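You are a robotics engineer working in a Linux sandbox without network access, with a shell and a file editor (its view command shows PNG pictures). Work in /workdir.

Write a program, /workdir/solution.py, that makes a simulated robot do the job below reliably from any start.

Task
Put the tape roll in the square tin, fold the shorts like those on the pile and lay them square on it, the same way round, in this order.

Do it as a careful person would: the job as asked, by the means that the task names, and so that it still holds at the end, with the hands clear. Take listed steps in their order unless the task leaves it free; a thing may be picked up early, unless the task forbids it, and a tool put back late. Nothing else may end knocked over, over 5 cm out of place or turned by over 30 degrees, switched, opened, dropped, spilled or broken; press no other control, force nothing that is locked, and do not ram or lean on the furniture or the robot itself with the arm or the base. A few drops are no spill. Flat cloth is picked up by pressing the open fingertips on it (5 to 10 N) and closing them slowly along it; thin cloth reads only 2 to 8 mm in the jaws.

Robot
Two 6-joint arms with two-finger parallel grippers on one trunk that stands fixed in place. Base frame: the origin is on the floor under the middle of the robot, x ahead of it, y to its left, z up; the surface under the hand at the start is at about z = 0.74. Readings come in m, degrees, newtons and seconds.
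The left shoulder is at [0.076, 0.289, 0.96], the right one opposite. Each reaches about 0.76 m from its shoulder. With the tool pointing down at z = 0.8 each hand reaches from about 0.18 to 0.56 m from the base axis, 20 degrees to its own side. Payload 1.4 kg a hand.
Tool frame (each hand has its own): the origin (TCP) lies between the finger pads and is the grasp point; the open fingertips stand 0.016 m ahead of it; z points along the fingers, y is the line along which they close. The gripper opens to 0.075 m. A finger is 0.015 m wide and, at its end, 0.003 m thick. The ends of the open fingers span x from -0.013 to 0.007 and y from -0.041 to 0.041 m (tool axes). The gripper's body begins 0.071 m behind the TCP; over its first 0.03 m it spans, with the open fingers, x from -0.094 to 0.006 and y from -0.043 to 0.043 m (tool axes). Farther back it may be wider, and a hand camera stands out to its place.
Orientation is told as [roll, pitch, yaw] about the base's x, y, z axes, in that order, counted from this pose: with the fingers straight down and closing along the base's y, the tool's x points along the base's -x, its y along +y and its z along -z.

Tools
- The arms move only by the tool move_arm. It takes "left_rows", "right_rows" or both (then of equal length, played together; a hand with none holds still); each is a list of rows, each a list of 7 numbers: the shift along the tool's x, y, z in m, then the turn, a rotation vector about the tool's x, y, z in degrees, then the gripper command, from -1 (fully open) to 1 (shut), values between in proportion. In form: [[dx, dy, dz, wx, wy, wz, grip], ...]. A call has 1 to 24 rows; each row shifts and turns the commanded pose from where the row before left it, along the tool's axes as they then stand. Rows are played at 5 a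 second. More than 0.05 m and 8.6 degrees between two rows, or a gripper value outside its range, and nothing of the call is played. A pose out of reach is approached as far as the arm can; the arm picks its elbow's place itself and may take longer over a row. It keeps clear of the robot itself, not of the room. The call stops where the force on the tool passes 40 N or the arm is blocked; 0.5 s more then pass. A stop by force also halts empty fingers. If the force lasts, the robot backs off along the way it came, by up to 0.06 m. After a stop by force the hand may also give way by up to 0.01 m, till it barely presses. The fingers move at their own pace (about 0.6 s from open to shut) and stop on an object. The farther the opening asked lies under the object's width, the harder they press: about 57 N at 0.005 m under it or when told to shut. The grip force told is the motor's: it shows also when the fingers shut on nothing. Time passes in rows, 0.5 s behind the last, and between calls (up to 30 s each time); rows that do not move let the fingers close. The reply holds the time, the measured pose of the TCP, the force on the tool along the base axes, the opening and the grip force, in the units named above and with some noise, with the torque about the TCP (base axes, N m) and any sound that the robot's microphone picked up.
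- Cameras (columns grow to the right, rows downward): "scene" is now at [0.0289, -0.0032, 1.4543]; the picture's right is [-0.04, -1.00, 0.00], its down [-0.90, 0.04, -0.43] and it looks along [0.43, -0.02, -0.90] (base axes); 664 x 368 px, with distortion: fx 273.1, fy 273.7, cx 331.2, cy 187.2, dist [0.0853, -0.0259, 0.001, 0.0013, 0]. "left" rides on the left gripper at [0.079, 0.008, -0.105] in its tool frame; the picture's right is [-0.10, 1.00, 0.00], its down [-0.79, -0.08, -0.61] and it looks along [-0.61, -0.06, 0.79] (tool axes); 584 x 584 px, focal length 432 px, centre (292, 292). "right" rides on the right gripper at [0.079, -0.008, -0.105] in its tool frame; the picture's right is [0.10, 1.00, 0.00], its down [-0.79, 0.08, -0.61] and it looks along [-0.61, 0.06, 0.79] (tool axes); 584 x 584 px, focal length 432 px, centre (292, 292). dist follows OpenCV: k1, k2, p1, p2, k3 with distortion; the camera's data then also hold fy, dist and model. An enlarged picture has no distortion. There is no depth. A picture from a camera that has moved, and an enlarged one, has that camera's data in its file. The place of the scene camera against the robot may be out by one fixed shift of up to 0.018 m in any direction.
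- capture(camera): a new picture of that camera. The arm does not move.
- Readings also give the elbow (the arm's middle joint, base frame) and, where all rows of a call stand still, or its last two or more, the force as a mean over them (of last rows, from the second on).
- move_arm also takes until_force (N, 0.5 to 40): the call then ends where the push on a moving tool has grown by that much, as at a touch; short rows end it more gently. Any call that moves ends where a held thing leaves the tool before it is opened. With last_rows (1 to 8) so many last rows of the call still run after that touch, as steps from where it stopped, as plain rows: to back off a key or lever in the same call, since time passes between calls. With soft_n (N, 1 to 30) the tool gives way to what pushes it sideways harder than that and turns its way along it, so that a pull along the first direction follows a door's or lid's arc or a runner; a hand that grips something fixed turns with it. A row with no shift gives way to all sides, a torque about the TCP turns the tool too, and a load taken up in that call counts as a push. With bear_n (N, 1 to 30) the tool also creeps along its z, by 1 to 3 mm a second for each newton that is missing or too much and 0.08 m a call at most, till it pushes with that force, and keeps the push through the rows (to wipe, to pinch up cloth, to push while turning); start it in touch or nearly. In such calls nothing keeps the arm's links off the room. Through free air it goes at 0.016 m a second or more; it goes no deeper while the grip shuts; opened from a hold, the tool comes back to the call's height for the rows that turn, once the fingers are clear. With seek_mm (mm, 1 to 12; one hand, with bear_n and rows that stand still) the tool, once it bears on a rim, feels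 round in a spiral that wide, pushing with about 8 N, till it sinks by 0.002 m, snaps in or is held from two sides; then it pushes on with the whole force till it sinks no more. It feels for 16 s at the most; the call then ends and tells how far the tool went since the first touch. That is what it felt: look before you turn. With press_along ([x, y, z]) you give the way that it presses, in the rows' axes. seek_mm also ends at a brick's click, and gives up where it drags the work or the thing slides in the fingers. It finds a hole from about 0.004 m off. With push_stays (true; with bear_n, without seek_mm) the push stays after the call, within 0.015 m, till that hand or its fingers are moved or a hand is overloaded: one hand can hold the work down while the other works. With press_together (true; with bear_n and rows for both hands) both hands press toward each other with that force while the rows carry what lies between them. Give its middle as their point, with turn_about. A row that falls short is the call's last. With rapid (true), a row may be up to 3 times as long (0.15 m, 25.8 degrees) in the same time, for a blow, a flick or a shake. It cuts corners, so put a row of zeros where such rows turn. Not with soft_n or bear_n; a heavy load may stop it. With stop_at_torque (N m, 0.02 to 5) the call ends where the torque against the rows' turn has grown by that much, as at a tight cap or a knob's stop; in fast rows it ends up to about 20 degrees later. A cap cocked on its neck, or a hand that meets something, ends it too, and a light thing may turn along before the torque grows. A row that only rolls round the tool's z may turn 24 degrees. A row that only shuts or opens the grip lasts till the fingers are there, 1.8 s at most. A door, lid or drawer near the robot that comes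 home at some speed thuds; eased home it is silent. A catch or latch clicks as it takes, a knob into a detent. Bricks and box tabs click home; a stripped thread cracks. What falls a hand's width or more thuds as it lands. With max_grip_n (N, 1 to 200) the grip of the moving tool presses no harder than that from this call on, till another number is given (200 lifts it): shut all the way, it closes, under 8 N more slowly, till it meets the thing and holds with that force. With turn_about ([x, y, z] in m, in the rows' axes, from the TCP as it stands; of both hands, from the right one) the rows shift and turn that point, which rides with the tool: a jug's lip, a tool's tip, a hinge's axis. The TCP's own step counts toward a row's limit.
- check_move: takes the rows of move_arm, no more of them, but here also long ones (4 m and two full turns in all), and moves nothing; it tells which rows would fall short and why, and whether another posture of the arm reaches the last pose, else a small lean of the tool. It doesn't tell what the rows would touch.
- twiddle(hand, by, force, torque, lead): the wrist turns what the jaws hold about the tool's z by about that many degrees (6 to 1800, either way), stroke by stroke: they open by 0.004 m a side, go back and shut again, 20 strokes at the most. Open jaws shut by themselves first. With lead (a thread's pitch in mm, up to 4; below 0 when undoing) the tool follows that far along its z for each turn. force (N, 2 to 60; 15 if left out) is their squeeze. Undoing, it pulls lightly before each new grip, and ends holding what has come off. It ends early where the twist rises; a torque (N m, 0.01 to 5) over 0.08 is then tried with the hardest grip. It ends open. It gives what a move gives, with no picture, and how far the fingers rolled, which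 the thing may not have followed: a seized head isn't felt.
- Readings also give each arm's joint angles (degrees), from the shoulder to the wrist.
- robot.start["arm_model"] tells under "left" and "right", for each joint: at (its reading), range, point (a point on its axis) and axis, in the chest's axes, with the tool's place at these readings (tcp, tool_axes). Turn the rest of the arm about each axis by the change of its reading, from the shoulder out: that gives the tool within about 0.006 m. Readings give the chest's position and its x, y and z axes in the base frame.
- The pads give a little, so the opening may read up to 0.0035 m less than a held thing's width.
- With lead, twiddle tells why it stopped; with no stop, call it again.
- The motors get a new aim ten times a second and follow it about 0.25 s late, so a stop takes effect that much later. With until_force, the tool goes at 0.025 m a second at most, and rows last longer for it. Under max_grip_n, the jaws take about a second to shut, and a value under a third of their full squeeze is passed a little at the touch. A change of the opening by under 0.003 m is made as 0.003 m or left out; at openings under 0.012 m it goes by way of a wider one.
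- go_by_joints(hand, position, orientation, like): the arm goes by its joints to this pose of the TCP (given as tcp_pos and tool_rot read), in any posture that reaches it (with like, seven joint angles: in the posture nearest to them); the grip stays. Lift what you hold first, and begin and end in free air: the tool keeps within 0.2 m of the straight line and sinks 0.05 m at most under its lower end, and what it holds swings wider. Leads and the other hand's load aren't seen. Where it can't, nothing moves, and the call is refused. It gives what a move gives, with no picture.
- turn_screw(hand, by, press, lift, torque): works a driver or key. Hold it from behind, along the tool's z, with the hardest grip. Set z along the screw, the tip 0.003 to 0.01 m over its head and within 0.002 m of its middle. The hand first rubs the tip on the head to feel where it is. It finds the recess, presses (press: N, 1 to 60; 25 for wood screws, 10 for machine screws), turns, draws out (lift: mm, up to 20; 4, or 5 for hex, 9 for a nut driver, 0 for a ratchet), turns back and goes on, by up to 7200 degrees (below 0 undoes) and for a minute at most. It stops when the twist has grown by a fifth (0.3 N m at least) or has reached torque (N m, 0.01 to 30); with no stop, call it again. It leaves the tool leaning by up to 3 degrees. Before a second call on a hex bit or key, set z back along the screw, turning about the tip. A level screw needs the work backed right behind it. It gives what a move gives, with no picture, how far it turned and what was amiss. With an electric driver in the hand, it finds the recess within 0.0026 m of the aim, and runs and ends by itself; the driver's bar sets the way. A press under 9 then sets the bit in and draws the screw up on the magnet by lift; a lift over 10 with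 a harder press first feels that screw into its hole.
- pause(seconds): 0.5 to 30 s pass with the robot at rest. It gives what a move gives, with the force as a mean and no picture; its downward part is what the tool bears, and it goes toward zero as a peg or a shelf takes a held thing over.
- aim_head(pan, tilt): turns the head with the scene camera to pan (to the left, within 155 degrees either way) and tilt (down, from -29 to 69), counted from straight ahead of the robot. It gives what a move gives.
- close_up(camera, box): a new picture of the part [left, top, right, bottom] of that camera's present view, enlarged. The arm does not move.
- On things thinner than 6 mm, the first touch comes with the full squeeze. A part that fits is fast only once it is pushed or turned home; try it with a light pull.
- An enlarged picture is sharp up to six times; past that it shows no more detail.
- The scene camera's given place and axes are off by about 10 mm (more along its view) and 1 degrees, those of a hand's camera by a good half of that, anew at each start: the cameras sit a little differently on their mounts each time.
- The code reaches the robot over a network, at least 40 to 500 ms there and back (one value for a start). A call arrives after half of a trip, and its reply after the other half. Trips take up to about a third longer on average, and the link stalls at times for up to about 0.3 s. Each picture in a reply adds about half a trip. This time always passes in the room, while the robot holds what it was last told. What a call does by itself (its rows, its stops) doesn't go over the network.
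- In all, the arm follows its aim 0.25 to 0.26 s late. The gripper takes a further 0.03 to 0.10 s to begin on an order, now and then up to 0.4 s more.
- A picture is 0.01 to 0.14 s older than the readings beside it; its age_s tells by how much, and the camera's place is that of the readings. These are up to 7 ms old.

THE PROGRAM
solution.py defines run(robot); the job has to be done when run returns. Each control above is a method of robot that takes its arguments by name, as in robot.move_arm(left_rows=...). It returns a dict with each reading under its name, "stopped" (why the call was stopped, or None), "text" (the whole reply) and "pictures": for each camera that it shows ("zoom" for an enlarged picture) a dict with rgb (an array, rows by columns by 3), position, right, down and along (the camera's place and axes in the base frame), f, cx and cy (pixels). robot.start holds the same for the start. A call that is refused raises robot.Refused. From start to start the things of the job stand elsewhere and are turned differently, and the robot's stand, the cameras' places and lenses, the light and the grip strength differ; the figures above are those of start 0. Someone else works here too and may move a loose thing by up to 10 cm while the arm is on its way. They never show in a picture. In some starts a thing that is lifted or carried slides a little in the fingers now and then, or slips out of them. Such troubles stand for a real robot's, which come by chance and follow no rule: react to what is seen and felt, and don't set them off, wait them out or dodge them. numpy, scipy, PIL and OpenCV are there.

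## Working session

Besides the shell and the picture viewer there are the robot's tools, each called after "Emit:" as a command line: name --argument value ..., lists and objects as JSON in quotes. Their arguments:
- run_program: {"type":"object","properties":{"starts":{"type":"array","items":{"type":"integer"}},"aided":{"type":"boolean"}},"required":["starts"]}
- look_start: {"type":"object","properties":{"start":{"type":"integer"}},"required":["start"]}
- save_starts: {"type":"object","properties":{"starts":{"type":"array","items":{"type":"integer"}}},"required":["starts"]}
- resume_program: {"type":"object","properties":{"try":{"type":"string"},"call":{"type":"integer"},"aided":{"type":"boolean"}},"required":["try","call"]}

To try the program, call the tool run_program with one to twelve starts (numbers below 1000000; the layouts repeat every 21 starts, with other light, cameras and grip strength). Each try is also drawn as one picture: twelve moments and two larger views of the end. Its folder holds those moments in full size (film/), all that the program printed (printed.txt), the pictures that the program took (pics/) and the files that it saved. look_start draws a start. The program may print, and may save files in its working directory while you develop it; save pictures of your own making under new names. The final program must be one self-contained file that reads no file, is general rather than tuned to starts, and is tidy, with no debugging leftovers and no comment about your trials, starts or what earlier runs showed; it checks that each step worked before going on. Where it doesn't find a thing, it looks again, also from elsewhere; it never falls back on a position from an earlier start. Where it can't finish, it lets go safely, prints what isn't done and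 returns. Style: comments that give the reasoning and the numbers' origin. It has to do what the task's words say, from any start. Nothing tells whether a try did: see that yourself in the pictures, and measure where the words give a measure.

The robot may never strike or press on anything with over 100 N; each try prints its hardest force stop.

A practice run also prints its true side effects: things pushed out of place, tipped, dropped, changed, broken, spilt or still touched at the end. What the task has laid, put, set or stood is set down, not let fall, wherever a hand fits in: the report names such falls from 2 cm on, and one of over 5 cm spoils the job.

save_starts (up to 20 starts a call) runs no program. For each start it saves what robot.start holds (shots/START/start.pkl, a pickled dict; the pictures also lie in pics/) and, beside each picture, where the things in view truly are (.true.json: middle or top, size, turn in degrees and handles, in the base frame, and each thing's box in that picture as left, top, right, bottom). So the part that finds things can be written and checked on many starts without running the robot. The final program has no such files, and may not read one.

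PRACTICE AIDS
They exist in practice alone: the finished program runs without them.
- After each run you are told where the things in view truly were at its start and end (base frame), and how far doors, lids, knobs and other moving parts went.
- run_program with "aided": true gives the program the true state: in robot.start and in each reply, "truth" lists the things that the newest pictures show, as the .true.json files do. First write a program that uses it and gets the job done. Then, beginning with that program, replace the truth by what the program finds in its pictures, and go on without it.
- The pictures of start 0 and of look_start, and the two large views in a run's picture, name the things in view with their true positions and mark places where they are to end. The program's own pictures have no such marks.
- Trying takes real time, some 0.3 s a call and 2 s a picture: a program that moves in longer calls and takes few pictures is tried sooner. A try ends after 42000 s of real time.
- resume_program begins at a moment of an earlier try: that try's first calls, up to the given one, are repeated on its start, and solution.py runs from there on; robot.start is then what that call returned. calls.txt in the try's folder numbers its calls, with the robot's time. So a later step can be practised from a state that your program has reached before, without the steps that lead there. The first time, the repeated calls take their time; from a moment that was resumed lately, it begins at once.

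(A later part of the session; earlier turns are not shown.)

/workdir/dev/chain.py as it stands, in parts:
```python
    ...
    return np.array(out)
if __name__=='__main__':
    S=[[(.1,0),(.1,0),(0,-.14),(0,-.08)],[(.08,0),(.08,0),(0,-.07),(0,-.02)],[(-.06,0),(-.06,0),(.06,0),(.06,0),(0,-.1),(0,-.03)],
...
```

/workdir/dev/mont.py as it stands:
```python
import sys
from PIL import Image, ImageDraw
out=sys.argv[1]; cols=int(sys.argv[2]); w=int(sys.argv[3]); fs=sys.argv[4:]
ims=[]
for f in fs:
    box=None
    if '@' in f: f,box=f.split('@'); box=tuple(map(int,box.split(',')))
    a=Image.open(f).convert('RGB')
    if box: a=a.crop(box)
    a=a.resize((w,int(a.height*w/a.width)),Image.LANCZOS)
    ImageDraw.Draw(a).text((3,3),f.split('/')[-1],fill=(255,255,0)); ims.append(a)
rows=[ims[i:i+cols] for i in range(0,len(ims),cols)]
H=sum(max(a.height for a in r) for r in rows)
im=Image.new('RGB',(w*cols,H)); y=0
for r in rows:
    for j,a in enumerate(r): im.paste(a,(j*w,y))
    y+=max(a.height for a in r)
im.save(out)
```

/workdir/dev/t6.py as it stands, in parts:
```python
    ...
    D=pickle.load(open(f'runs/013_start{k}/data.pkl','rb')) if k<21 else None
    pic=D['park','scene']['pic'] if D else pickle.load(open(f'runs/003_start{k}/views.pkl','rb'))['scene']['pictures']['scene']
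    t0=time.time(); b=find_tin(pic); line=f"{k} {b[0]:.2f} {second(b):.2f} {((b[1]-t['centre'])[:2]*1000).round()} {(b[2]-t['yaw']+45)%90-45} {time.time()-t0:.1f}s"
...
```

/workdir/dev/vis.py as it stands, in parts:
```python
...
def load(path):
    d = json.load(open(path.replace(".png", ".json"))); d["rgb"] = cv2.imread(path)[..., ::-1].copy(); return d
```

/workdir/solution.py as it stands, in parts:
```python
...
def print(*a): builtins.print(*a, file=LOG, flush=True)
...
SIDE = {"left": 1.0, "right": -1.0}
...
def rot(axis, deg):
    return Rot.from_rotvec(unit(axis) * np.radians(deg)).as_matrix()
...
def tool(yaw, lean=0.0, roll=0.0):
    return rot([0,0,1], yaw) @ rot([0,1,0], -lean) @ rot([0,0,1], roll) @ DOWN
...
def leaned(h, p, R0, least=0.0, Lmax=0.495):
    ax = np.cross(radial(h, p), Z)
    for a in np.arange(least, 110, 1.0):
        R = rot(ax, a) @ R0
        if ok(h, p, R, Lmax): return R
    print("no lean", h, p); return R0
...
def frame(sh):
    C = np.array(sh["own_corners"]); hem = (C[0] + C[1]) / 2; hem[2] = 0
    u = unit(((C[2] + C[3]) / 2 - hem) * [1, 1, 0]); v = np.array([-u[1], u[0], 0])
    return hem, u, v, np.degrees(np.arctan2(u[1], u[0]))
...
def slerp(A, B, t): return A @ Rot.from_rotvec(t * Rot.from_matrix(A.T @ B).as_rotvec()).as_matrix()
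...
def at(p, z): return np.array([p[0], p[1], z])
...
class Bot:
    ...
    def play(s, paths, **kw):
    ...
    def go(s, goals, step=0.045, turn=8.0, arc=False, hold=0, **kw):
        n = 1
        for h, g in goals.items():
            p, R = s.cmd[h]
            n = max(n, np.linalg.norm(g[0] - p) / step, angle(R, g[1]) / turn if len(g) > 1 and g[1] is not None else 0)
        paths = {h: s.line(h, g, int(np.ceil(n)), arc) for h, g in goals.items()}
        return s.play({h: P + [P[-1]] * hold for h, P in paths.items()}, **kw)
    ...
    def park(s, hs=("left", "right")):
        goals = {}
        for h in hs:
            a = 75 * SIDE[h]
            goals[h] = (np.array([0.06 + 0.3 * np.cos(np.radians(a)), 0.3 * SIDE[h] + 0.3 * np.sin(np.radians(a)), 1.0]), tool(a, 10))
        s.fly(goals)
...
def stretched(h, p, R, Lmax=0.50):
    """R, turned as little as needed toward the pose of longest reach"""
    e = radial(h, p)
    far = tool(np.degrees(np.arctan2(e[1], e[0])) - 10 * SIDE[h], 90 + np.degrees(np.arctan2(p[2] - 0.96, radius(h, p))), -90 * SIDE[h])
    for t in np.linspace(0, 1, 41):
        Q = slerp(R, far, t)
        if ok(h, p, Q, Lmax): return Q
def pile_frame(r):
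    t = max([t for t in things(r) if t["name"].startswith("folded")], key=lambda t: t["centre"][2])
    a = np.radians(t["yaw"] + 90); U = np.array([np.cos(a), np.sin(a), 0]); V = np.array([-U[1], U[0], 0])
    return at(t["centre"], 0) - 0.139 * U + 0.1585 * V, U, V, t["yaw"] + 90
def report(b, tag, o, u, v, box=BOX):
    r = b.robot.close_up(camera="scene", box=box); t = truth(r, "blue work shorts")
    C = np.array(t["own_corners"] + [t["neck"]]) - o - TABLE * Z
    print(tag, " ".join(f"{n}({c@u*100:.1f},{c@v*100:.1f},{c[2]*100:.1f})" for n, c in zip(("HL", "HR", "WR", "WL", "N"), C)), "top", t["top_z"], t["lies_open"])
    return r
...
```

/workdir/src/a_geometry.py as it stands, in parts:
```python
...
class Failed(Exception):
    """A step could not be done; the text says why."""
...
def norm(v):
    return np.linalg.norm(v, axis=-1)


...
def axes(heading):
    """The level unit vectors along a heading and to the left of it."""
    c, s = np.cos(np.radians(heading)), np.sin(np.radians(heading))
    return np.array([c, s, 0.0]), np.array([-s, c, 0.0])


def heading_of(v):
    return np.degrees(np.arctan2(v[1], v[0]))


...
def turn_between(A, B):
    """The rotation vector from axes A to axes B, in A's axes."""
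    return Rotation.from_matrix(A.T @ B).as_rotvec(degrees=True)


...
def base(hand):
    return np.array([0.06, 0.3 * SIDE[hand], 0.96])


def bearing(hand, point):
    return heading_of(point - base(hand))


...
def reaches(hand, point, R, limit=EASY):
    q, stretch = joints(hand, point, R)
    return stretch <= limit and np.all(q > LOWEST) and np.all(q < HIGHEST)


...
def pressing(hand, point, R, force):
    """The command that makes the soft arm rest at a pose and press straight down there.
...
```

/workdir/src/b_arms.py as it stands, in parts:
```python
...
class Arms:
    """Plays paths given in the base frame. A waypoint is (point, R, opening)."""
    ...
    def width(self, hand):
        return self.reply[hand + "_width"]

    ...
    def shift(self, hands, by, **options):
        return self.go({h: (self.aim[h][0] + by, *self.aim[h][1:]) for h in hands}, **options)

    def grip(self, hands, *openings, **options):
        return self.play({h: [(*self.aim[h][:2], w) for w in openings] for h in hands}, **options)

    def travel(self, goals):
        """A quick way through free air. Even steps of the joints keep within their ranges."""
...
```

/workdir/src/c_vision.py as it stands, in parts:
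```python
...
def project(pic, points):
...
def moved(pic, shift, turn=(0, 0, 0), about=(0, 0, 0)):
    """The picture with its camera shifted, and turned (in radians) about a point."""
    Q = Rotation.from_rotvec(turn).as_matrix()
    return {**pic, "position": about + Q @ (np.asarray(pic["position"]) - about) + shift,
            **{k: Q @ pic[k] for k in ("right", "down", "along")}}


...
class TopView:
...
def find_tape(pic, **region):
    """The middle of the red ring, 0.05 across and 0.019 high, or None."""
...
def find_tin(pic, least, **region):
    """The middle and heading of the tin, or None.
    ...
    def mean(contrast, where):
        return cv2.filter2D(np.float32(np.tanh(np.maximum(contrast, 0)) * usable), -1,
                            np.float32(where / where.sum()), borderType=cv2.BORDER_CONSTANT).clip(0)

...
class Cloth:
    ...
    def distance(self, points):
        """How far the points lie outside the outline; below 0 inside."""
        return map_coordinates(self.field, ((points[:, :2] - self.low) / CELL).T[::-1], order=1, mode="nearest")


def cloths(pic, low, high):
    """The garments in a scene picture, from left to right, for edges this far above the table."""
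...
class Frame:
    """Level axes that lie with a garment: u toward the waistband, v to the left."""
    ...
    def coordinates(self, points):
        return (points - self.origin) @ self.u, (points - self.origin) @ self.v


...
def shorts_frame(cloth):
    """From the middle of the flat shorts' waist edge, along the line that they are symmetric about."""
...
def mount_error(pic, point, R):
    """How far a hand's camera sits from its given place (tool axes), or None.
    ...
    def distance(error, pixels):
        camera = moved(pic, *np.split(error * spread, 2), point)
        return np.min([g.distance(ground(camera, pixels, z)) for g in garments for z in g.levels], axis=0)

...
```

```bash
cd /workdir/src && cat > d_job.py <<'E'


# ------------------------------------------------------------------- the job

VIEWS = [(0, 60), (0, 52), (-15, 62), (15, 62), (-30, 55)]  # the head's pan and tilt; the first shows the whole table
FLAT, HALVED, PILED = (0.003, 0.007), (0.004, 0.010), (0.007, 0.026)  # heights between which cloth edges lie
PILE_TOP = TABLE + 0.032

K = dict(tilt=4, inset=0.01, short=0.015, F=22, together=True, flap=0.283, stop=-0.008)


def clearance(point, tin):
    """How far a point lies outside the tin's rim; below 0 inside."""
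    middle, heading = tin
    return np.max(abs(np.array(axes(heading)) @ (point - middle))) - 0.055


class Job:
    def __init__(self, robot):
        self.robot, self.arms = robot, Arms(robot)
        self.view = None
        self.mount = {h: np.zeros(3) for h in SIDE}

    # ---- looking

    def search(self, what, finder):
        """Clears the view and turns the head till finder makes something of its picture."""
        self.arms.park()
        for view in sorted(VIEWS, key=lambda v: v != self.view):
            if view != self.view:
                self.robot.aim_head(pan=view[0], tilt=view[1])
                self.view = view
            found = finder(self.robot.capture(camera="scene")["pictures"]["scene"])
            if found is not None:
                return found
        raise Failed(f"can't see {what}")

    def garments(self, levels):
        """The shorts, with their edges at these heights, and the pile."""
        def finder(pic):
            low, high = cloths(pic, *levels), cloths(pic, *PILED)
            if len(low) < 2 or len(high) < 2:
                return None
            return max(low, key=lambda c: c.area), min(high, key=lambda c: c.area)

        return self.search("the shorts and the pile lying apart", finder)

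    def hand_picture(self, hand):
        pic = self.robot.capture(camera=hand)["pictures"][hand]
        return moved(pic, self.arms.pose(hand)[1] @ self.mount[hand])

    def approach(self, goals, way):
        """Comes to the waypoints along the same last stretch each time, so that friction and play repeat."""
        starts = {h: (p - way, R, opening) for h, (p, R, opening) in goals.items()}
        if not self.arms.travel(starts) and not all(self.arms.travel({h: starts[h]}) for h in starts):
            raise Failed("an arm is blocked")
        self.arms.go(goals, step=0.02)

    def sight(self, poses, way, garments):
        """The level corrections that bring the fingertips truly to these poses, or None."""
        corrections = {h: np.zeros(3) for h in poses}
        for _ in range(3):
            self.approach({h: (p + corrections[h], R, OPEN) for h, (p, R) in poses.items()}, way)
            places = {h: locate(self.hand_picture(h), *self.arms.pose(h), garments) for h in poses}
            if any(place is None for place in places.values()):
                return None
            errors = {h: at(poses[h][0] - places[h], 0) for h in poses}
            corrections = {h: corrections[h] + errors[h] for h in poses}
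            if max(map(norm, errors.values())) < 0.012:  # what is left after so small a step is a few mm
                break
        return corrections

    def check_cameras(self):
        """Measures how the hand cameras sit, with the fingers held over the plain cloth."""
        shorts = shorts_frame(self.garments(FLAT)[0])
        hands = list(SIDE)
        for u in (-0.33, -0.38, -0.3):
            points = {h: shorts.point(u, 0.2 * SIDE[h], TABLE + 0.04) for h in hands}
            self.approach({h: (p, leaned(h, [p], tool(bearing(h, p))), OPEN) for h, p in points.items()}, -0.04 * Z)
            for hand in points:
                error = mount_error(self.hand_picture(hand), *self.arms.pose(hand))
                if error is not None:
                    self.mount[hand] = error
                    hands.remove(hand)
            if not hands:
                return

    # ---- the tape

    def stow_tape(self):
        def finder(pic):
            tape, tin = find_tape(pic), find_tin(pic, 0.42, high=(0.9, 0.4))
            return None if tape is None or tin is None else (tape, tin, cloths(pic, *FLAT))

        for _ in range(8):
            tape, tin, garments = self.search("the tape roll and the tin", finder)
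            if clearance(tape, tin) < -0.02:  # its radius, less the camera's error
                return
            if self.pick_tape(tape, tin, garments):
                self.place_tape(tin)
            self.arms.grip(["right"], max(0.06, self.arms.aim["right"][2]), max_grip_n=200)
            self.arms.shift(["right"], 0.09 * Z, step=0.03)
        raise Failed("the tape roll won't go into the tin")

    def centre_over(self, finder):
        """Steers the right hand over what finder sees in its camera. False if that is gone or far off."""
        for _ in range(4):
            point = self.arms.pose("right")[0]
            place = finder(self.hand_picture("right"), low=point - 0.2, high=point + 0.2)
            if place is None:
                return False
            error = at(place - point, 0)
            if not self.arms.shift(["right"], error, step=0.02):
                return False
            if norm(error) < 0.006:  # half the room between the roll and an open finger
                return True
        return False

    def lower_to(self, z):
        """Lowers the right hand slowly and tells whether it got down, or stands on something 15 mm high."""
        self.arms.shift(["right"], (z - self.arms.pose("right")[0][2]) * Z, step=0.008)
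        return self.arms.pose("right")[0][2] < z + 0.01

    def pick_tape(self, tape, tin, garments):
        # One lean that reaches both roll and tin keeps the roll level all the way.
        low = at(tape, TABLE)
        as_far = at(base("right") + norm((tin[0] - base("right"))[:2]) * axes(bearing("right", tape))[0], TABLE)

        def room(R):
            fingers = tape + np.outer([-0.04, 0.04], R[:, 1])
            gaps = [clearance(f, tin) - 0.015 for f in fingers] + [g.distance(fingers).min() for g in garments]
            return min(0.03, *gaps) - OPEN * abs(R[2, 1])

        R = max((leaned("right", [low, as_far], tool(bearing("right", tape) + roll))
                 for roll in sorted(range(-75, 91, 15), key=abs)), key=room)
        self.approach({"right": (at(tape, TABLE + 0.055), R, OPEN)}, -0.04 * Z)
        if not (self.centre_over(find_tape) and self.lower_to(TABLE + 0.002)):
            return False
        self.arms.grip(["right"], 0, max_grip_n=30)  # firm, yet gentle on the card core
        return self.holds_tape()

    def holds_tape(self):
        return self.arms.width("right") > 0.015

    def place_tape(self, tin):
        """Sets the held roll down in the tin or, if the tin isn't there, back where it was."""
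        def tin_middle(pic, **region):
            found = find_tin(pic, 0.26, **region)  # the roll hides a corner
            return found and found[0]

        start, R, _ = self.arms.aim["right"]
        over = at(tin[0], TABLE + 0.05)
        # The fingers have the most room to open along a diagonal of the tin.
        swing = bearing("right", over) - bearing("right", start)
        diagonal = swing + (tin[1] - heading_of(R[:, 1]) - swing) % 90 - 45
        Q = rot(Z, diagonal if reaches("right", at(over, TABLE), rot(Z, diagonal) @ R) else swing) @ R
        self.arms.go({"right": (at(start, over[2]), R, 0)}, step=0.015)
        if not self.holds_tape():
            return
        over[2] += over[2] - self.arms.pose("right")[0][2]  # the arm sags
        self.arms.go({"right": (at(start, over[2]), R, 0)})
        if not self.holds_tape() or not self.arms.go({"right": (over, Q, 0)}, step=0.025):
            return
        if self.centre_over(tin_middle) and self.holds_tape() and self.lower_to(TABLE + 0.005):
            return
        if self.holds_tape():
            self.arms.go({"right": (at(self.arms.aim["right"][0], over[2]), Q, 0)})
            self.arms.go({"right": (at(start, over[2]), R, 0)}, step=0.025)
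            self.lower_to(TABLE + 0.002)

    # ---- the shorts

    def pinch(self, poses, way, opening, forces):
        """Presses the open fingertips on the cloth and shuts them slowly."""
        self.approach({h: (at(p, TABLE + 0.04), R, opening) for h, (p, R) in poses.items()}, way)
        self.arms.play({h: [(at(p, TABLE + z), R, opening) for z in (0.03, 0.02, 0.013, 0.006)] +
                        [(*pressing(h, at(p, TABLE), R, t * forces[h]), opening) for t in (0, 0.2, 0.45, 0.75, 1)]
                        for h, (p, R) in poses.items()})
        self.arms.grip(poses, *np.linspace(opening, 0, 9)[1:], cloth=True)

    def fold_in_half(self):
        garments = self.garments(FLAT)
        shorts = shorts_frame(garments[0])
        along, across = shorts.coordinates(garments[0].outline)
        u = along.min() + 0.07
        half = np.ptp(across[abs(along - u) < 0.004]) / 2
        start, end = shorts.point(u, half - K["inset"], TABLE + 0.04), shorts.point(u, K["short"] - half, TABLE + 0.035)
        grips = (rot(shorts.u, -K["tilt"]) @ tool(shorts.heading, lean) for lean in range(0, 45, 3))
        R = next((R for R in grips if reaches("left", at(start, TABLE - 0.02), R)), None)
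        if R is None:
            raise Failed("the left hem is out of reach")
        Q = leaned("left", [at(end - 0.06 * shorts.v, TABLE)], R)
        way = -0.04 * (shorts.v + Z)
        end = end + self.sight({"left": (end, Q)}, way, garments)["left"]
        start = start + self.sight({"left": (start, R)}, way, garments)["left"]
        for attempt in range(3):
            self.pinch({"left": (start, R)}, way, 0.05, {"left": 8 + 3 * attempt})
            if self.arms.width("left") > 0.001:
                break
            self.arms.shift(["left"], 0.07 * Z)
            start = start - 0.006 * shorts.v
        stroke = [(at(start + t * (end - start) + 0.03 * np.sin(np.pi * t) * shorts.u,
                      TABLE + 0.03 + 0.035 * min(1, 5 * t, 5 - 5 * t)), slerp(R, Q, t * t), 0) for t in np.linspace(0, 1, 19)]
        self.arms.play({"left": stroke + [(at(end, TABLE + 0.01), Q, 0)]}, cloth=True)
        sweep = [(0, 0.01), (0.015, 0.01), (0.03, 0.01), (0.045, 0.01), (0.055, 0.013), (0.055, 0.05), (0.05, 0.09)]
        self.arms.play({"left": [(at(end - s * shorts.v, TABLE + z), Q, 0.03) for s, z in sweep]}, cloth=True)
        return shorts

    def take_up(self, shorts):
        garments = self.garments(HALVED)
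        pile = pile_frame(garments[1])
        along, across = shorts.coordinates(garments[0].outline)
        u = -K["flap"]
        fold, seam = across[abs(along - u - 0.05) < 0.02].max(), across[abs(along - u - 0.02) < 0.004].min()
        points = {"left": shorts.point(u, fold - 0.04, TABLE + 0.045), "right": shorts.point(u, seam + 0.045, TABLE + 0.045)}
        stances = sorted(((yaw, lean) for yaw in range(0, 46, 5) for lean in range(22, 39, 2)), key=lambda s: 1.5 * s[0] + s[1])
        holds = {}
        for h, p in points.items():
            grips = (tool(shorts.heading - SIDE[h] * (90 - yaw), lean) for yaw, lean in stances)
            holds[h] = (p, next(R for R in grips if reaches(h, at(p, TABLE), R, 0.5)))
        ends = {}
        for h, (p, R) in holds.items():
            q = pile.point(K["stop"], 0.004 + shorts.coordinates(p)[1] - fold, PILE_TOP + 0.04)
            ends[h] = (q, stretched(h, q, rot(pile.v, -55) @ rot(Z, pile.heading - shorts.heading) @ R))
        fix = self.sight(ends, -0.05 * (pile.u + Z), garments)
        ends = {h: (p + fix[h], R) for h, (p, R) in ends.items()}
        self.arms.shift(SIDE, 0.06 * Z)
        way = 0.03 * shorts.v - 0.04 * Z
        fix = self.sight(holds, way, garments)
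        holds = {h: (p + fix[h], R) for h, (p, R) in holds.items()}
        for hands in [SIDE] if K["together"] else [["right"], ["left"]]:
            self.pinch({h: holds[h] for h in hands}, way, OPEN, {"left": 14, "right": K["F"]})
        self.arms.go({h: (at(p, TABLE + 0.08), R, 0) for h, (p, R) in holds.items()}, step=0.03, cloth=True)
        return pile, ends

    def spread(self, pile, ends, ahead, swing, drop):
        high = PILE_TOP + 0.315

        def pose(hand, s, z):
            point = at(ends[hand][0] + s * pile.u, z)
            R = rot(pile.v, -15 * np.clip((z - PILE_TOP - 0.02) / 0.1, 0, 1)) @ ends[hand][1]
            return point, stretched(hand, point, R, 0.503), 0

        far = next(s for s in np.arange(ahead, -0.1, -0.005)
                   if all(pose(h, s, z)[1] is not None for h in SIDE for z in (high, high - 0.21)))
        paths = {}
        for h in SIDE:
            (p, R, _), (q, Q, _) = self.arms.aim[h], pose(h, far - sum(swing), high)
            paths[h] = [(at(p + (q - p) * t ** 2.5, p[2] + (high - p[2]) * min(1, 1.6 * t)), slerp(R, Q, min(1, 1.4 * t)), 0)
                        for t in np.sin(np.linspace(0, np.pi / 2, 19)[1:])]
        self.arms.play(paths, cloth=True)
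        self.robot.pause(seconds=0.7)
        steps = [(far - sum(swing) + s, high) for s in np.cumsum(swing)] + [(far, high - d) for d in np.cumsum(drop)]
        self.arms.play({h: [(pose(h, s, z)[0], pose(h, far, z)[1], 0) for s, z in steps] for h in SIDE}, cloth=True, rapid=True)
        self.landed(far)
        z = steps[-1][1]
        self.arms.play({h: [pose(h, far * t, PILE_TOP + 0.018 + (z - PILE_TOP - 0.018) * t ** 1.3) for t in np.linspace(1, 0, 10)[1:]]
                        for h in SIDE}, cloth=True)

    def landed(self, far):
        pass

    def let_go(self):
        self.arms.grip(SIDE, 0.025)
        self.arms.play({h: [(p + s * (Z - R[:, 2]), R, opening) for s in (0.01, 0.024, 0.04, 0.07)]
                        for h, (p, R, opening) in self.arms.aim.items()}, cloth=True)
E
cat > ../dev/hook.py <<'E'


# ==== development only
import pickle, builtins, time, traceback
LOG = open('log.txt', 'w')
def log(*a): builtins.print(*a, file=LOG, flush=True)
HEMS = [[0.2965, 0.1975], [0.2695, 0.2555], [0.275, 0.2665], [0.214, 0.186], [0.2865, 0.2805], [0.2135, 0.282], [0.2965, 0.16], [0.277, 0.29], [0.246, 0.276], [0.187, 0.174], [0.271, 0.274], [0.255, 0.306], [0.306, 0.226], [0.194, 0.1845], [0.282, 0.234], [0.2935, 0.173], [0.212, 0.1665], [0.243, 0.248], [0.2285, 0.203], [0.2945, 0.293]]
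PILES = @PILES@
def things(r):
    t = r.get("truth", []); return t["things"] if isinstance(t, dict) else t
def mm(v): return "(" + ",".join(f"{1000*x:.0f}" for x in v) + ")"
class G: pass
def setup(robot):
    G.robot = robot; t = [t for t in things(robot.start) if t["name"] == "blue work shorts"][0]; C = np.array(t["own_corners"])
    hem = at((C[0] + C[1]) / 2, 0); G.k = int(np.argmin([norm(hem[:2] - q) for q in HEMS]))
    G.shorts = Frame(None, hem, heading_of((C[2] + C[3]) / 2 - hem)); x, y, a = PILES[G.k]; G.pile = Frame(None, np.array([x, y, 0]), a)
    log("pile", G.k, x, y, a)
def report(tag, frame, zoom=True):
    c = project(G.robot.capture(camera="scene")["pictures"]["scene"], frame.point(0.2, -0.15)) if not hasattr(frame, "c") else frame.c; frame.c = c
    r = G.robot.close_up(camera="scene", box=[int(c[0] - 130), max(0, int(c[1] - 90)), int(c[0] + 130), int(c[1] + 100)])
    for t in things(r):
        if t["name"] == "blue work shorts":
            C = np.array(t["own_corners"] + [t["neck"]]); a, b = frame.coordinates(C)
            log(tag, " ".join(f"{n}({x*100:.1f},{y*100:.1f},{(c[2]-TABLE)*100:.1f})" for n, x, y, c in zip(("HL", "HR", "WR", "WL", "N"), a, b, C)), "top", t["top_z"], t["lies_open"], "w", mm([G.job.arms.width(h) * 10 for h in SIDE]))
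def wrap(cls, name, after):
    f = getattr(cls, name)
    def g(self, *a, **k):
        r = f(self, *a, **k); after(self, r, *a, **k); return r
    setattr(cls, name, g)
def _play(self, r, paths, **k):
    if not r: log("  PLAY failed", round(self.reply["time"], 1), self.reply["stopped"], [(k, v) for k, v in self.reply.items() if "reach" in k])
wrap(Arms, "play", _play)
wrap(Job, "sight", lambda s, r, *a: log("  sight", r and {h[0]: mm(v[:2]) for h, v in r.items()}))
wrap(Job, "check_cameras", lambda s, r: log("  mount", {h[0]: mm(v) for h, v in s.mount.items()}))
wrap(Job, "pick_tape", lambda s, r, *a: log("  pick", r, mm(s.arms.pose("right")[0]), s.arms.width("right")))
wrap(Job, "place_tape", lambda s, r, *a: log("  place", mm(s.arms.pose("right")[0]), s.arms.width("right"), s.arms.reply["time"]))
wrap(Job, "pinch", lambda s, r, poses, *a: log("  pinch", *[f"{h[0]} w={s.arms.width(h)*1000:.1f} d={mm(s.arms.pose(h)[0]-at(p,TABLE))} r={np.round(R@turn_between(R,s.arms.pose(h)[1])).astype(int)} F={np.round(s.arms.reply[h+'_force']).astype(int)}" for h, (p, R) in poses.items()]))
_locate = locate
def locate(pic, point, R, garments):
    r = _locate(pic, point, R, garments); log("    locate", None if r is None else mm(r - point)); return r
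class Spy:
    def __init__(s, r): s.r = r
    def __getattr__(s, n): return getattr(s.r, n)
    def move_arm(s, **k):
        r = s.r.move_arm(**k)
        if r["stopped"]: log("    stop", round(r["time"], 1), r["stopped"][:70])
        return r
E
cat > ../dev/e1.py <<'E'
def run(robot):
    setup(robot); k = G.k; G.job = job = Job(Spy(robot))
    K.update(tilt=(3, 7)[k % 2], inset=(0.005, 0.015)[k // 2 % 2], F=(18, 25)[k // 4 % 2], together=k % 3 != 0)
    log("variant", K)
    job.check_cameras(); job.stow_tape()
    shorts = job.fold_in_half(); job.arms.park(); report("folded", G.shorts)
    pile, ends = job.take_up(shorts)
    V = dict(P=(0.2, (0.1, 0.06), (0.03, 0.14, 0.04)), W=(0.2, (-0.06, -0.06, 0.06, 0.06), (0.03, 0.14, 0.04)), X=(0.1, (-0.07, -0.11, 0.11, 0.07), (0.03, 0.14, 0.04)), Q=(0.3, (-0.035, -0.035, 0.035, 0.035), (0.03, 0.08)))
    Job.landed = lambda s, far: report(f"  landed {far:.3f}", G.pile)
    for n in np.roll(list(V), k):
        job.spread(pile, ends, *V[n]); report("laid " + n, G.pile)
    job.let_go(); job.arms.park(); report("end", G.pile)
E
cat > ../dev/build.py <<'E'
"""build.py [experiment] : joins the parts into solution.py"""
import sys,glob,pickle
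s=''.join(open(f).read() for f in sorted(glob.glob('/workdir/src/[a-z]_*.py')))
if len(sys.argv)>1:
    L=pickle.load(open('/workdir/dev/layouts.pkl','rb'))
    s+=open('/workdir/dev/hook.py').read().replace('@PILES@',str([[round(float(x),4) for x in (*L[k]['o'][:2],L[k]['ppsi'])] for k in range(20)]))+open(f'/workdir/dev/{sys.argv[1]}.py').read()
open('/workdir/solution.py','w').write(s)
E
cat > ../dev/dry2.py <<'E'
"""dry run of solution.py with a perfect robot and faked hand vision"""
import sys, json, pickle, glob, numpy as np, cv2
ns={}; exec(compile(open('solution.py').read(),'solution.py','exec'),ns)
from scipy.spatial.transform import Rotation as Rot
class Fake:
    class Refused(Exception): pass
    def __init__(s,k):
        s.start=pickle.load(open(f'shots/{k}/start.pkl','rb')); s.start['truth']=json.load(open(f'shots/{k}/pics/000_scene.true.json'))['things']
        s.start['pictures']['scene']=pickle.load(open(f'runs/013_start{k}/data.pkl','rb'))['park','scene']['pic'] if k>7 else pickle.load(open(f'runs/003_start{k+21}/views.pkl','rb'))['scene']['pictures']['scene']
        s.r=dict(s.start); s.t=0; s.n=0; s.bad=[]
        s.P={h:(np.array(s.r[h+'_tcp_pos']),Rot.from_euler('xyz',s.r[h+'_tool_rot'],degrees=True).as_matrix()@ns['DOWN']) for h in ('left','right')}
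    def move_arm(s,left_rows=None,right_rows=None,rapid=False,**kw):
        k=3 if rapid else 1; s.r=dict(s.r); s.n+=1
        for h,rows in (('left',left_rows),('right',right_rows)):
            if not rows: continue
            assert len(rows)<=24; p,R=s.P[h]
            for r in rows:
                assert np.linalg.norm(r[:3])<=0.05*k and np.linalg.norm(r[3:6])<=8.6*k and -1<=r[6]<=1,r
                p=p+R@r[:3]; R=R@Rot.from_rotvec(r[3:6],degrees=True).as_matrix()
                q,L=ns['joints'](h,p+ns['tip'](R),R)
                if L>0.514 or (abs(q[3:])>[88,88,118]).any():
                    import traceback; s.bad.append((h[0],[f.name for f in traceback.extract_stack() if f.name not in ('g','play','move_arm','run','<module>')][-3:],round(L,3),q[3:].round()))
            s.P[h]=(p,R); s.r[h+'_tcp_pos']=list(p); s.r[h+'_tool_rot']=list(Rot.from_matrix(R@ns['DOWN']).as_euler('xyz',degrees=True)); n=len(rows)
            if kw.get('max_grip_n'): s.tape=kw['max_grip_n']<100
            s.r[h+'_width']=max(0.049 if s.__dict__.get('tape') else 0.008,(1-rows[-1][6])*0.0375)
        s.t+=0.2*n+0.8; s.r['time']=s.t
        return s.r
    def __getattr__(s,n): return lambda **kw: s.r
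J=ns['Job']; ns['locate']=lambda pic,p,R,g:p+SH; ns['mount_error']=lambda *a:np.zeros(3); J.centre_over=lambda s,f:True
ft=ns['find_tape']; pt=J.place_tape; pi=J.pinch
def place(s,tin): pt(s,tin); ns['find_tape']=lambda pic,**k: tin[0]
def pinch(s,poses,*a,**k):
    r=pi(s,poses,*a,**k); pic=F.r['pictures']['scene']
    if not F.__dict__.get('half'):
        F.half=True; f=ns['shorts_frame'](max(ns['cloths'](pic,0.003,0.007),key=lambda c:c.area)); pic['rgb']=pic['rgb'].copy()
        cv2.fillPoly(pic['rgb'],[ns['project'](pic,[f.point(a,b) for a,b in ((0.05,0.005),(0.05,0.4),(-0.55,0.4),(-0.55,0.005))]).astype(np.int32)],(150,145,125))
    return r
J.place_tape=place; J.pinch=pinch
for k in sys.argv[2:] or range(20):
    SH=np.array(eval(sys.argv[1])); ns['find_tape']=ft; F=Fake(int(k)); ns['run'](F); print(k,'t',round(F.t),'calls',F.n,len(F.bad),{str(b[:2]):b[2:] for b in F.bad} or '')
E
cd /workdir && python dev/build.py e1 && python dev/dry2.py 0,0,0
```

```text
0 t 129 calls 55 0 
1 t 124 calls 52 0 
2 t 123 calls 51 0 
3 t 133 calls 56 0 
4 t 122 calls 51 0 
5 t 123 calls 52 0 
6 t 130 calls 56 0 
7 t 122 calls 52 0 
8 t 121 calls 51 0 
9 t 133 calls 56 0 
10 t 122 calls 51 0 
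11 t 123 calls 51 0 
12 t 128 calls 55 0 
13 t 126 calls 52 0 
14 t 122 calls 51 0 
15 t 132 calls 56 0 
16 t 122 calls 51 0 
17 t 125 calls 52 0 
18 t 129 calls 56 0 
19 t 122 calls 52 0 
```

```bash
cd /workdir && python dev/dry2.py "(-0.02,-0.015,0)" 2>&1 | grep -v " 0 $" | cut -c1-250; python dev/dry2.py "(-0.02,0.025,0)" 2>&1 | grep -v " 0 $" | cut -c1-250
```

```text
(no output)
```

Emit:
run_program --starts '[42,49]' --aided true

```text
start 42: the program ran to its end; ended at 182 s after 106 calls; force stops 0; side effects: none; picture: runs/017_start42/film.png
truly, at the start (base frame, m): tape roll middle [0.384, -0.188, 0.749], turned -75.0 degrees; tin top [0.383, -0.368, 0.744], turned -93.0 degrees; blue work shorts middle [0.534, 0.186, 0.743], its own corners (two of the hem, then the upper outer ends) [[0.312, 0.514, 0.747], [0.281, -0.119, 0.746], [0.765, -0.025, 0.747], [0.784, 0.368, 0.751]], the middle of its top edge [0.776, 0.174, 0.742], 100% lying open; square tin middle [0.383, -0.368, 0.755], turned -93.0 degrees
truly, at the end (base frame, m): tape roll middle [0.377, -0.378, 0.753], turned -141.0 degrees; tin top [0.383, -0.368, 0.744], turned -93.0 degrees; blue work shorts middle [0.584, -0.315, 0.778], its own corners (two of the hem, then the upper outer ends) [[0.556, -0.451, 0.77], [0.633, -0.478, 0.776], [0.741, -0.399, 0.778], [0.735, -0.379, 0.792]], the middle of its top edge [0.766, -0.204, 0.783], 29% lying open; square tin middle [0.383, -0.368, 0.755], turned -93.0 degrees

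start 49: the program crashed; ended at 130 s after 81 calls; force stops 0; side effects: none; picture: runs/017_start49/film.png
truly, at the start (base frame, m): tape roll middle [0.437, -0.116, 0.749], turned -74.0 degrees; blue work shorts middle [0.512, 0.333, 0.743], its own corners (two of the hem, then the upper outer ends) [[0.22, 0.602, 0.747], [0.334, -0.022, 0.746], [0.785, 0.181, 0.747], [0.713, 0.568, 0.751]], the middle of its top edge [0.749, 0.376, 0.742], 100% lying open; square tin middle [0.491, -0.24, 0.755], turned -80.0 degrees; folded work shorts middle [0.726, -0.134, 0.764], turned -79.0 degrees
truly, at the end (base frame, m): tape roll middle [0.492, -0.242, 0.753], turned -99.0 degrees; tin top [0.491, -0.24, 0.744], turned -80.0 degrees; blue work shorts middle [0.512, 0.333, 0.742], its own corners (two of the hem, then the upper outer ends) [[0.221, 0.602, 0.747], [0.335, -0.023, 0.744], [0.785, 0.18, 0.745], [0.714, 0.569, 0.75]], the middle of its top edge [0.749, 0.376, 0.742], 100% lying open; folded work shorts middle [0.726, -0.134, 0.764], turned -79.0 degrees; square tin middle [0.491, -0.24, 0.755], turned -80.0 degrees; folded work shorts middle [0.721, -0.148, 0.748], turned -82.0 degrees; front end shield middle [0.689, -0.763, 0.754], turned -80.0 degrees; blue fan middle [0.81, -0.703, 0.748], turned -80.0 degrees; wound fan stator middle [0.709, -0.876, 0.763], turned -80.0 degrees; rotor middle [0.817, -0.852, 0.802], turned -80.0 degrees; rotor block middle [0.817, -0.852, 0.75], turned -80.0 degrees
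Traceback (most recent call last):
  File "solution.py", line 853, in run
    pile, ends = job.take_up(shorts)
                 ~~~~~~~~~~~^^^^^^^^
  File "solution.py", line 759, in take_up
    ends = {h: (p + fix[h], R) for h, (p, R) in ends.items()}
                    ~~~^^^
TypeError: 'NoneType' object is not subscriptable
```

```bash
cd /workdir; cat runs/017_start*/log.txt | cut -c1-190
```

```text
pile 0 0.5387 -0.1803 2.6757
variant {'tilt': 3, 'inset': 0.005, 'short': 0.015, 'F': 18, 'together': False, 'flap': 0.283, 'stop': -0.008}
  mount {'l': '(-1,6,-3)', 'r': '(0,0,0)'}
  pick True (387,-199,741) 0.0493
  place (377,-371,752) 0.0492 45.3
    locate (4,-5,1)
  sight {'l': '(-3,3)'}
    locate (10,-30,-2)
    locate (9,-31,-0)
  sight {'l': '(-8,31)'}
    stop 75.5 stopped in row 7 (left hand): the held thing left the tool; the comman
  pinch l w=2.2 d=(0,-0,1) r=[0 0 0] F=[2 1 9]
folded HL(3.1,-31.7,1.8) HR(0.4,-31.8,0.2) WR(47.8,-19.3,0.6) WL(48.5,-15.5,1.2) N(47.5,0.5,0.4) top 0.767 0.52 w (749,750)
    locate (-5,-12,1)
    locate (7,-2,-2)
  sight {'l': '(5,10)', 'r': '(-8,1)'}
    locate (-3,-24,-1)
    locate (-0,-3,0)
    locate (2,-25,-2)
    locate (1,-4,0)
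  sight {'l': '(-5,24)', 'r': '(2,5)'}
  pinch r w=8.3 d=(-2,3,-2) r=[2 1 0] F=[-2 -2 18]
  pinch l w=6.2 d=(-3,-2,1) r=[-1  1  0] F=[-2  1 18]
  landed 0.090 HL(3.7,-27.9,3.3) HR(7.7,-30.3,3.4) WR(15.5,-21.7,3.6) WL(16.6,-20.0,4.8) N(20.5,-3.2,3.4) top 0.896 0.17 w (53,68)
laid P HL(3.6,-27.8,3.3) HR(7.6,-30.3,3.5) WR(15.5,-21.7,3.6) WL(16.6,-20.0,4.7) N(20.4,-3.1,3.4) top 0.841 0.22 w (52,67)
  landed 0.090 HL(6.2,-26.4,3.3) HR(11.4,-30.1,3.5) WR(25.3,-21.8,3.9) WL(24.6,-20.0,5.1) N(27.8,-2.6,4.0) top 0.893 0.23 w (50,66)
laid W HL(6.2,-26.4,3.3) HR(11.4,-30.1,3.5) WR(25.4,-21.7,3.8) WL(24.7,-19.9,5.1) N(27.1,-2.6,5.1) top 0.821 0.3 w (50,66)
  landed 0.090 HL(7.1,-25.7,3.3) HR(12.6,-29.8,3.4) WR(28.8,-21.2,1.0) WL(28.8,-19.8,3.3) N(30.3,-1.9,2.1) top 0.89 0.26 w (50,49)
laid X HL(7.0,-25.8,3.3) HR(12.7,-29.9,3.3) WR(26.6,-21.4,3.9) WL(25.5,-19.6,5.3) N(27.7,-2.3,5.0) top 0.816 0.31 w (49,48)
  landed 0.090 HL(5.6,-26.4,9.7) HR(10.0,-30.1,5.8) WR(19.2,-22.8,3.8) WL(18.9,-20.8,5.0) N(23.5,-4.0,3.4) top 0.981 0.17 w (49,48)
laid Q HL(0.5,-27.1,3.0) HR(8.3,-29.9,3.9) WR(19.1,-22.9,3.8) WL(18.8,-20.8,5.1) N(23.4,-3.9,3.7) top 0.83 0.25 w (48,48)
end HL(0.5,-27.1,3.0) HR(8.0,-30.2,3.6) WR(19.2,-22.8,3.8) WL(18.7,-20.8,5.2) N(22.6,-3.4,4.3) top 0.808 0.29 w (745,746)
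pile 7 0.5724 -0.0148 10.9577
variant {'tilt': 7, 'inset': 0.015, 'short': 0.015, 'F': 25, 'together': True, 'flap': 0.283, 'stop': -0.008}
  mount {'l': '(7,-3,-2)', 'r': '(-2,6,6)'}
  pick True (445,-110,745) 0.0486
  place (449,-113,751) 0.0483 42.8
  pick True (448,-123,745) 0.0492
  place (498,-239,748) 0.0492 73.9
    locate (-14,10,-3)
    locate (-15,11,-3)
  sight {'l': '(16,-12)'}
    locate (-2,-19,0)
    locate (-2,-20,0)
  sight {'l': '(4,18)'}
  pinch l w=4.5 d=(1,10,3) r=[2 0 0] F=[-1  2  8]
    stop 112.2 stopped in row 4 (left hand): the held thing left the tool; the comman
folded HL(-0.0,31.7,0.7) HR(0.2,-31.8,0.4) WR(48.1,-19.8,0.5) WL(47.9,19.8,1.0) N(48.0,0.1,0.2) top 0.757 1.0 w (747,750)
    locate (-36,12,-3)
    locate None
  sight None
```

```bash
cd /workdir && ls runs/017_start42/pics/*.png | xargs -n1 basename | tr '\n' ' '; echo; ls runs/017_start49/pics/*.png | xargs -n1 basename | tr '\n' ' '; awk '{printf "%s:%s:%s ", $1,$2,substr($4,1,1)}' runs/017_start42/calls.txt; python dev/mont.py m0.png 5 300 runs/017_start42/pics/*zoom.png
```

```text
000_left.png 000_right.png 000_scene.png 005_scene.png 009_left.png 010_right.png 013_right.png 017_right.png 020_scene.png 024_right.png 033_right.png 035_right.png 042_scene.png 043_scene.png 047_left.png 050_left.png 054_left.png 067_scene.png 068_zoom.png 069_scene.png 073_left.png 074_right.png 079_left.png 080_right.png 083_left.png 084_right.png 101_scene.png 102_zoom.png 104_zoom.png 109_zoom.png 111_zoom.png 116_zoom.png 118_zoom.png 123_zoom.png 125_zoom.png 130_zoom.png 
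000_left.png 000_right.png 000_scene.png 005_scene.png 009_left.png 010_right.png 012_scene.png 016_right.png 018_right.png 027_right.png 029_right.png 038_scene.png 042_right.png 044_right.png 053_right.png 055_right.png 057_right.png 065_scene.png 066_scene.png 069_left.png 073_left.png 077_left.png 080_left.png 092_scene.png 093_zoom.png 094_scene.png 097_left.png 098_right.png 1:1.2:p 2:4.7:m 3:6.1:a 4:6.3:c 5:10.2:m 6:11.7:m 7:11.9:c 8:12.4:c 9:13.8:m 10:15.2:m 11:15.5:c 12:17.1:m 13:18.5:m 14:18.8:c 15:22.4:m 16:22.8:c 17:27.4:m 18:28.9:m 19:29.2:c 20:30.4:m 21:32.8:m 22:34.8:m 23:36.5:m 24:37.5:m 25:39.9:m 26:40.3:c 27:41.6:m 28:41.9:c 29:43.3:m 30:45.3:m 31:46.5:m 32:47.9:m 33:50.1:m 34:50.4:c 35:52.1:c 36:56.2:m 37:57.6:m 38:57.9:c 39:61.0:m 40:62.4:m 41:62.7:c 42:64.1:m 43:65.5:m 44:65.8:c 45:67.7:m 46:69.1:m 47:71.7:m 48:75.5:m 49:77.1:m 50:82.1:m 51:84.5:m 52:88.3:m 53:88.6:c 54:89.1:c 55:89.5:c 56:94.0:m 57:95.6:m 58:95.9:c 59:96.7:c 60:98.3:m 61:100.3:m 62:101.7:m 63:102.0:c 64:102.7:c 65:104.0:m 66:105.5:m 67:105.7:c 68:106.4:c 69:107.7:m 70:109.1:m 71:111.7:m 72:114.8:m 73:115.8:m 74:117.2:m 75:119.8:m 76:123.8:m 77:125.7:m 78:131.2:m 79:132.7:p 80:134.8:m 81:135.1:c 82:135.5:c 83:138.2:m 84:138.6:c 85:143.3:m 86:144.7:p 87:147.0:m 88:147.3:c 89:150.1:m 90:150.3:c 91:154.9:m 92:156.4:p 93:158.7:m 94:159.0:c 95:161.8:m 96:162.1:c 97:166.9:m 98:168.4:p 99:170.6:m 100:170.9:c 101:173.6:m 102:173.9:c 103:175.3:m 104:177.2:m 105:181.1:m 106:181.3:c 
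```

View /workdir/m0.png

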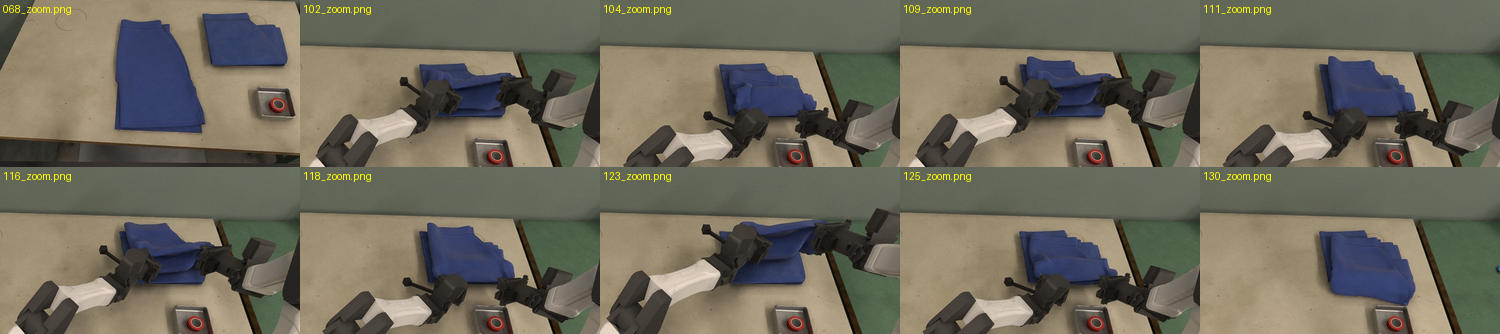

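```bash
cd /workdir && which gcc cc clang g++ tcc; python -c "import numba" ; python -c "import mujoco; print(mujoco.__version__)"; cat > dev/chain2.py <<'E'
import numpy as np, cv2
l=0.0205; NW,NL=12,8
def sim(rows,h0,par,T=None,dt=0.004,lean=70,keep=False):
    """rows (B,n,2); h0 (B,); par (B,5): bending length, drag, friction, lag, bend damping"""
    rows=np.asarray(rows,float); B=len(rows); c,drag,mu,lag,bd=[par[:,i,None] for i in range(5)]
    T=T or 0.2*rows.shape[1]+0.5; pre=0.8; ts=np.arange(-pre,T,dt); C=np.concatenate([np.zeros((B,1)),np.cumsum(rows[...,0]+1j*rows[...,1],1)],1)+1j*np.asarray(h0)[:,None]
    d0=np.sin(np.radians(lean))-1j*np.cos(np.radians(lean)); hand=C[:,:1].copy()
    X=[hand+np.r_[-l*d0,0,np.cumsum(l*np.exp(1j*np.radians(-90+lean*0.55**np.arange(1,n+1))))][None] for n in (NW,NL)]; V=[0*x for x in X]
    k=9.81*c**3/l**4*dt*dt; out=[]
    for it,t in enumerate(ts):
        u=np.clip(t/0.2,0,C.shape[1]-1.001); i=int(u); hand+=(C[:,i:i+1]*(1-u+i)+C[:,i+1:i+2]*(u-i)-hand)*dt/lag
        P=[]
        for x,v in zip(X,V):
            v=(v-9.81j*dt)*(1-(drag if t>0 else 10)*dt); y=x+bd*v; f=k*(y[:,:-2]+y[:,2:]-2*y[:,1:-1]); f/=1+8*k*(1+bd/dt)
            p=x+v*dt; p[:,1:-1]+=2*f; p[:,:-2]-=f; p[:,2:]-=f; P.append(p)
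        for n in range(8):
            for p in P:
                for s in (1,2):
                    p[:,:1]=hand-l*d0; p[:,1:2]=hand
                    a,b=p[:,s:-1:2],p[:,s+1::2]; d=b-a; e=d*(1-l/abs(d))*0.75
                    if s==1: e[:,0]*=4/3
                    a+=e; b-=e
            if n==3:
                w,g=P; nrm=1j*(w[:,2:NL+2]-w[:,1:NL+1])/l; pen=np.maximum(0,((g[:,2:]-w[:,2:NL+2])*nrm.conj()).real)*nrm/2; g[:,2:]-=pen; w[:,2:NL+2]+=pen
        for j,(p,x) in enumerate(zip(P,X)):
            pen=np.maximum(0,-p.imag); p+=1j*pen-np.clip((p-x).real,-mu*pen,mu*pen); V[j]=(p-x)/dt
        X=P
        if keep and it%25==0 and t>=0: out.append([x.copy() for x in X])
    return out if keep else np.c_[X[0][:,-1].real,X[1][:,-1].real]-C[:,-1:].real
Z2=[(0,0)]*2
DATA=[(Z2+[(.1,0),(.1,0),(0,-.14),(0,-.08),(0,0)],0.295,(0.155,0.08)),(Z2+[(.1,0),(.1,0),(0,-.07),(0,-.14),(0,0)],0.295,(0.19,0.085)),(Z2+[(.14,0),(.14,0),(0,-.14),(0,-.08),(0,0)],0.295,(0.2,0.04)),
 (Z2+[(.1,0),(.06,0),(0,-.03),(0,-.14),(0,-.04)],0.30,(0.10,-0.015)),([(-.06,0),(-.06,0),(.06,0),(.06,0),(0,-.03),(0,-.14),(0,-.04)],0.30,(0.175,0.015)),([(-.07,0),(-.11,0),(.11,0),(.07,0),(0,-.03),(0,-.14),(0,-.04)],0.30,(0.21,0.025))]
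if __name__=='__main__':
    rng=np.random.default_rng(0); n=400; par=rng.uniform([0.01,0,0.5,0.02,0],[0.035,1.5,1.5,0.12,0.03],(n,5))
    r=sim(np.repeat([d[0] for d in DATA],n,0),np.repeat([d[1] for d in DATA],n),np.tile(par,(6,1))).reshape(6,n,2)
    e=np.sqrt(((r-np.array([d[2] for d in DATA])[:,None])**2).mean((0,2))); o=np.argsort(e)
    for i in o[:8]: print(e[i].round(3),par[i].round(3),r[:,i].round(2).tolist())
    np.save('/workdir/dev/par.npy',par[o[:8]])
E
time python dev/chain2.py
```

```text
3.10.0
0.042 [0.024 1.181 0.57  0.052 0.011] [[0.07, 0.07], [0.16, 0.06], [0.14, 0.08], [0.13, 0.02], [0.15, 0.04], [0.14, 0.05]]
0.042 [0.025 1.184 0.687 0.052 0.011] [[0.07, 0.08], [0.16, 0.06], [0.14, 0.08], [0.13, 0.02], [0.15, 0.04], [0.15, 0.05]]
0.043 [0.029 0.77  0.522 0.042 0.006] [[0.12, 0.07], [0.17, 0.06], [0.18, 0.08], [0.02, 0.04], [0.15, 0.04], [0.13, 0.05]]
0.045 [0.033 0.898 0.598 0.075 0.019] [[0.08, 0.07], [0.16, 0.06], [0.18, 0.08], [0.13, 0.02], [0.09, 0.03], [0.14, 0.03]]
0.046 [0.031 1.146 0.743 0.022 0.02 ] [[0.09, 0.08], [0.16, 0.06], [0.19, 0.08], [-0.01, -0.01], [0.16, 0.05], [0.16, 0.05]]
0.048 [0.033 1.061 0.86  0.039 0.021] [[0.08, 0.08], [0.17, 0.06], [0.19, 0.08], [0.02, 0.08], [0.16, 0.05], [0.16, 0.05]]
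0.05 [0.032 0.875 0.54  0.091 0.017] [[0.07, 0.07], [0.16, 0.06], [0.18, 0.07], [0.12, 0.01], [0.07, 0.03], [0.13, 0.03]]
0.051 [0.033 0.633 0.611 0.062 0.012] [[0.1, 0.08], [0.17, 0.06], [0.18, 0.08], [-0.0, 0.07], [0.14, 0.03], [0.13, 0.04]]which: no gcc in (/usr/local/sbin:/usr/local/bin:/usr/sbin:/usr/bin:/sbin:/bin)
which: no cc in (/usr/local/sbin:/usr/local/bin:/usr/sbin:/usr/bin:/sbin:/bin)
which: no clang in (/usr/local/sbin:/usr/local/bin:/usr/sbin:/usr/bin:/sbin:/bin)
which: no g++ in (/usr/local/sbin:/usr/local/bin:/usr/sbin:/usr/bin:/sbin:/bin)
which: no tcc in (/usr/local/sbin:/usr/local/bin:/usr/sbin:/usr/bin:/sbin:/bin)
Traceback (most recent call last):
  File "<string>", line 1, in <module>
    import numba
ModuleNotFoundError: No module named 'numba'

real	0m4.424s
user	0m4.239s
sys	0m0.261s
```

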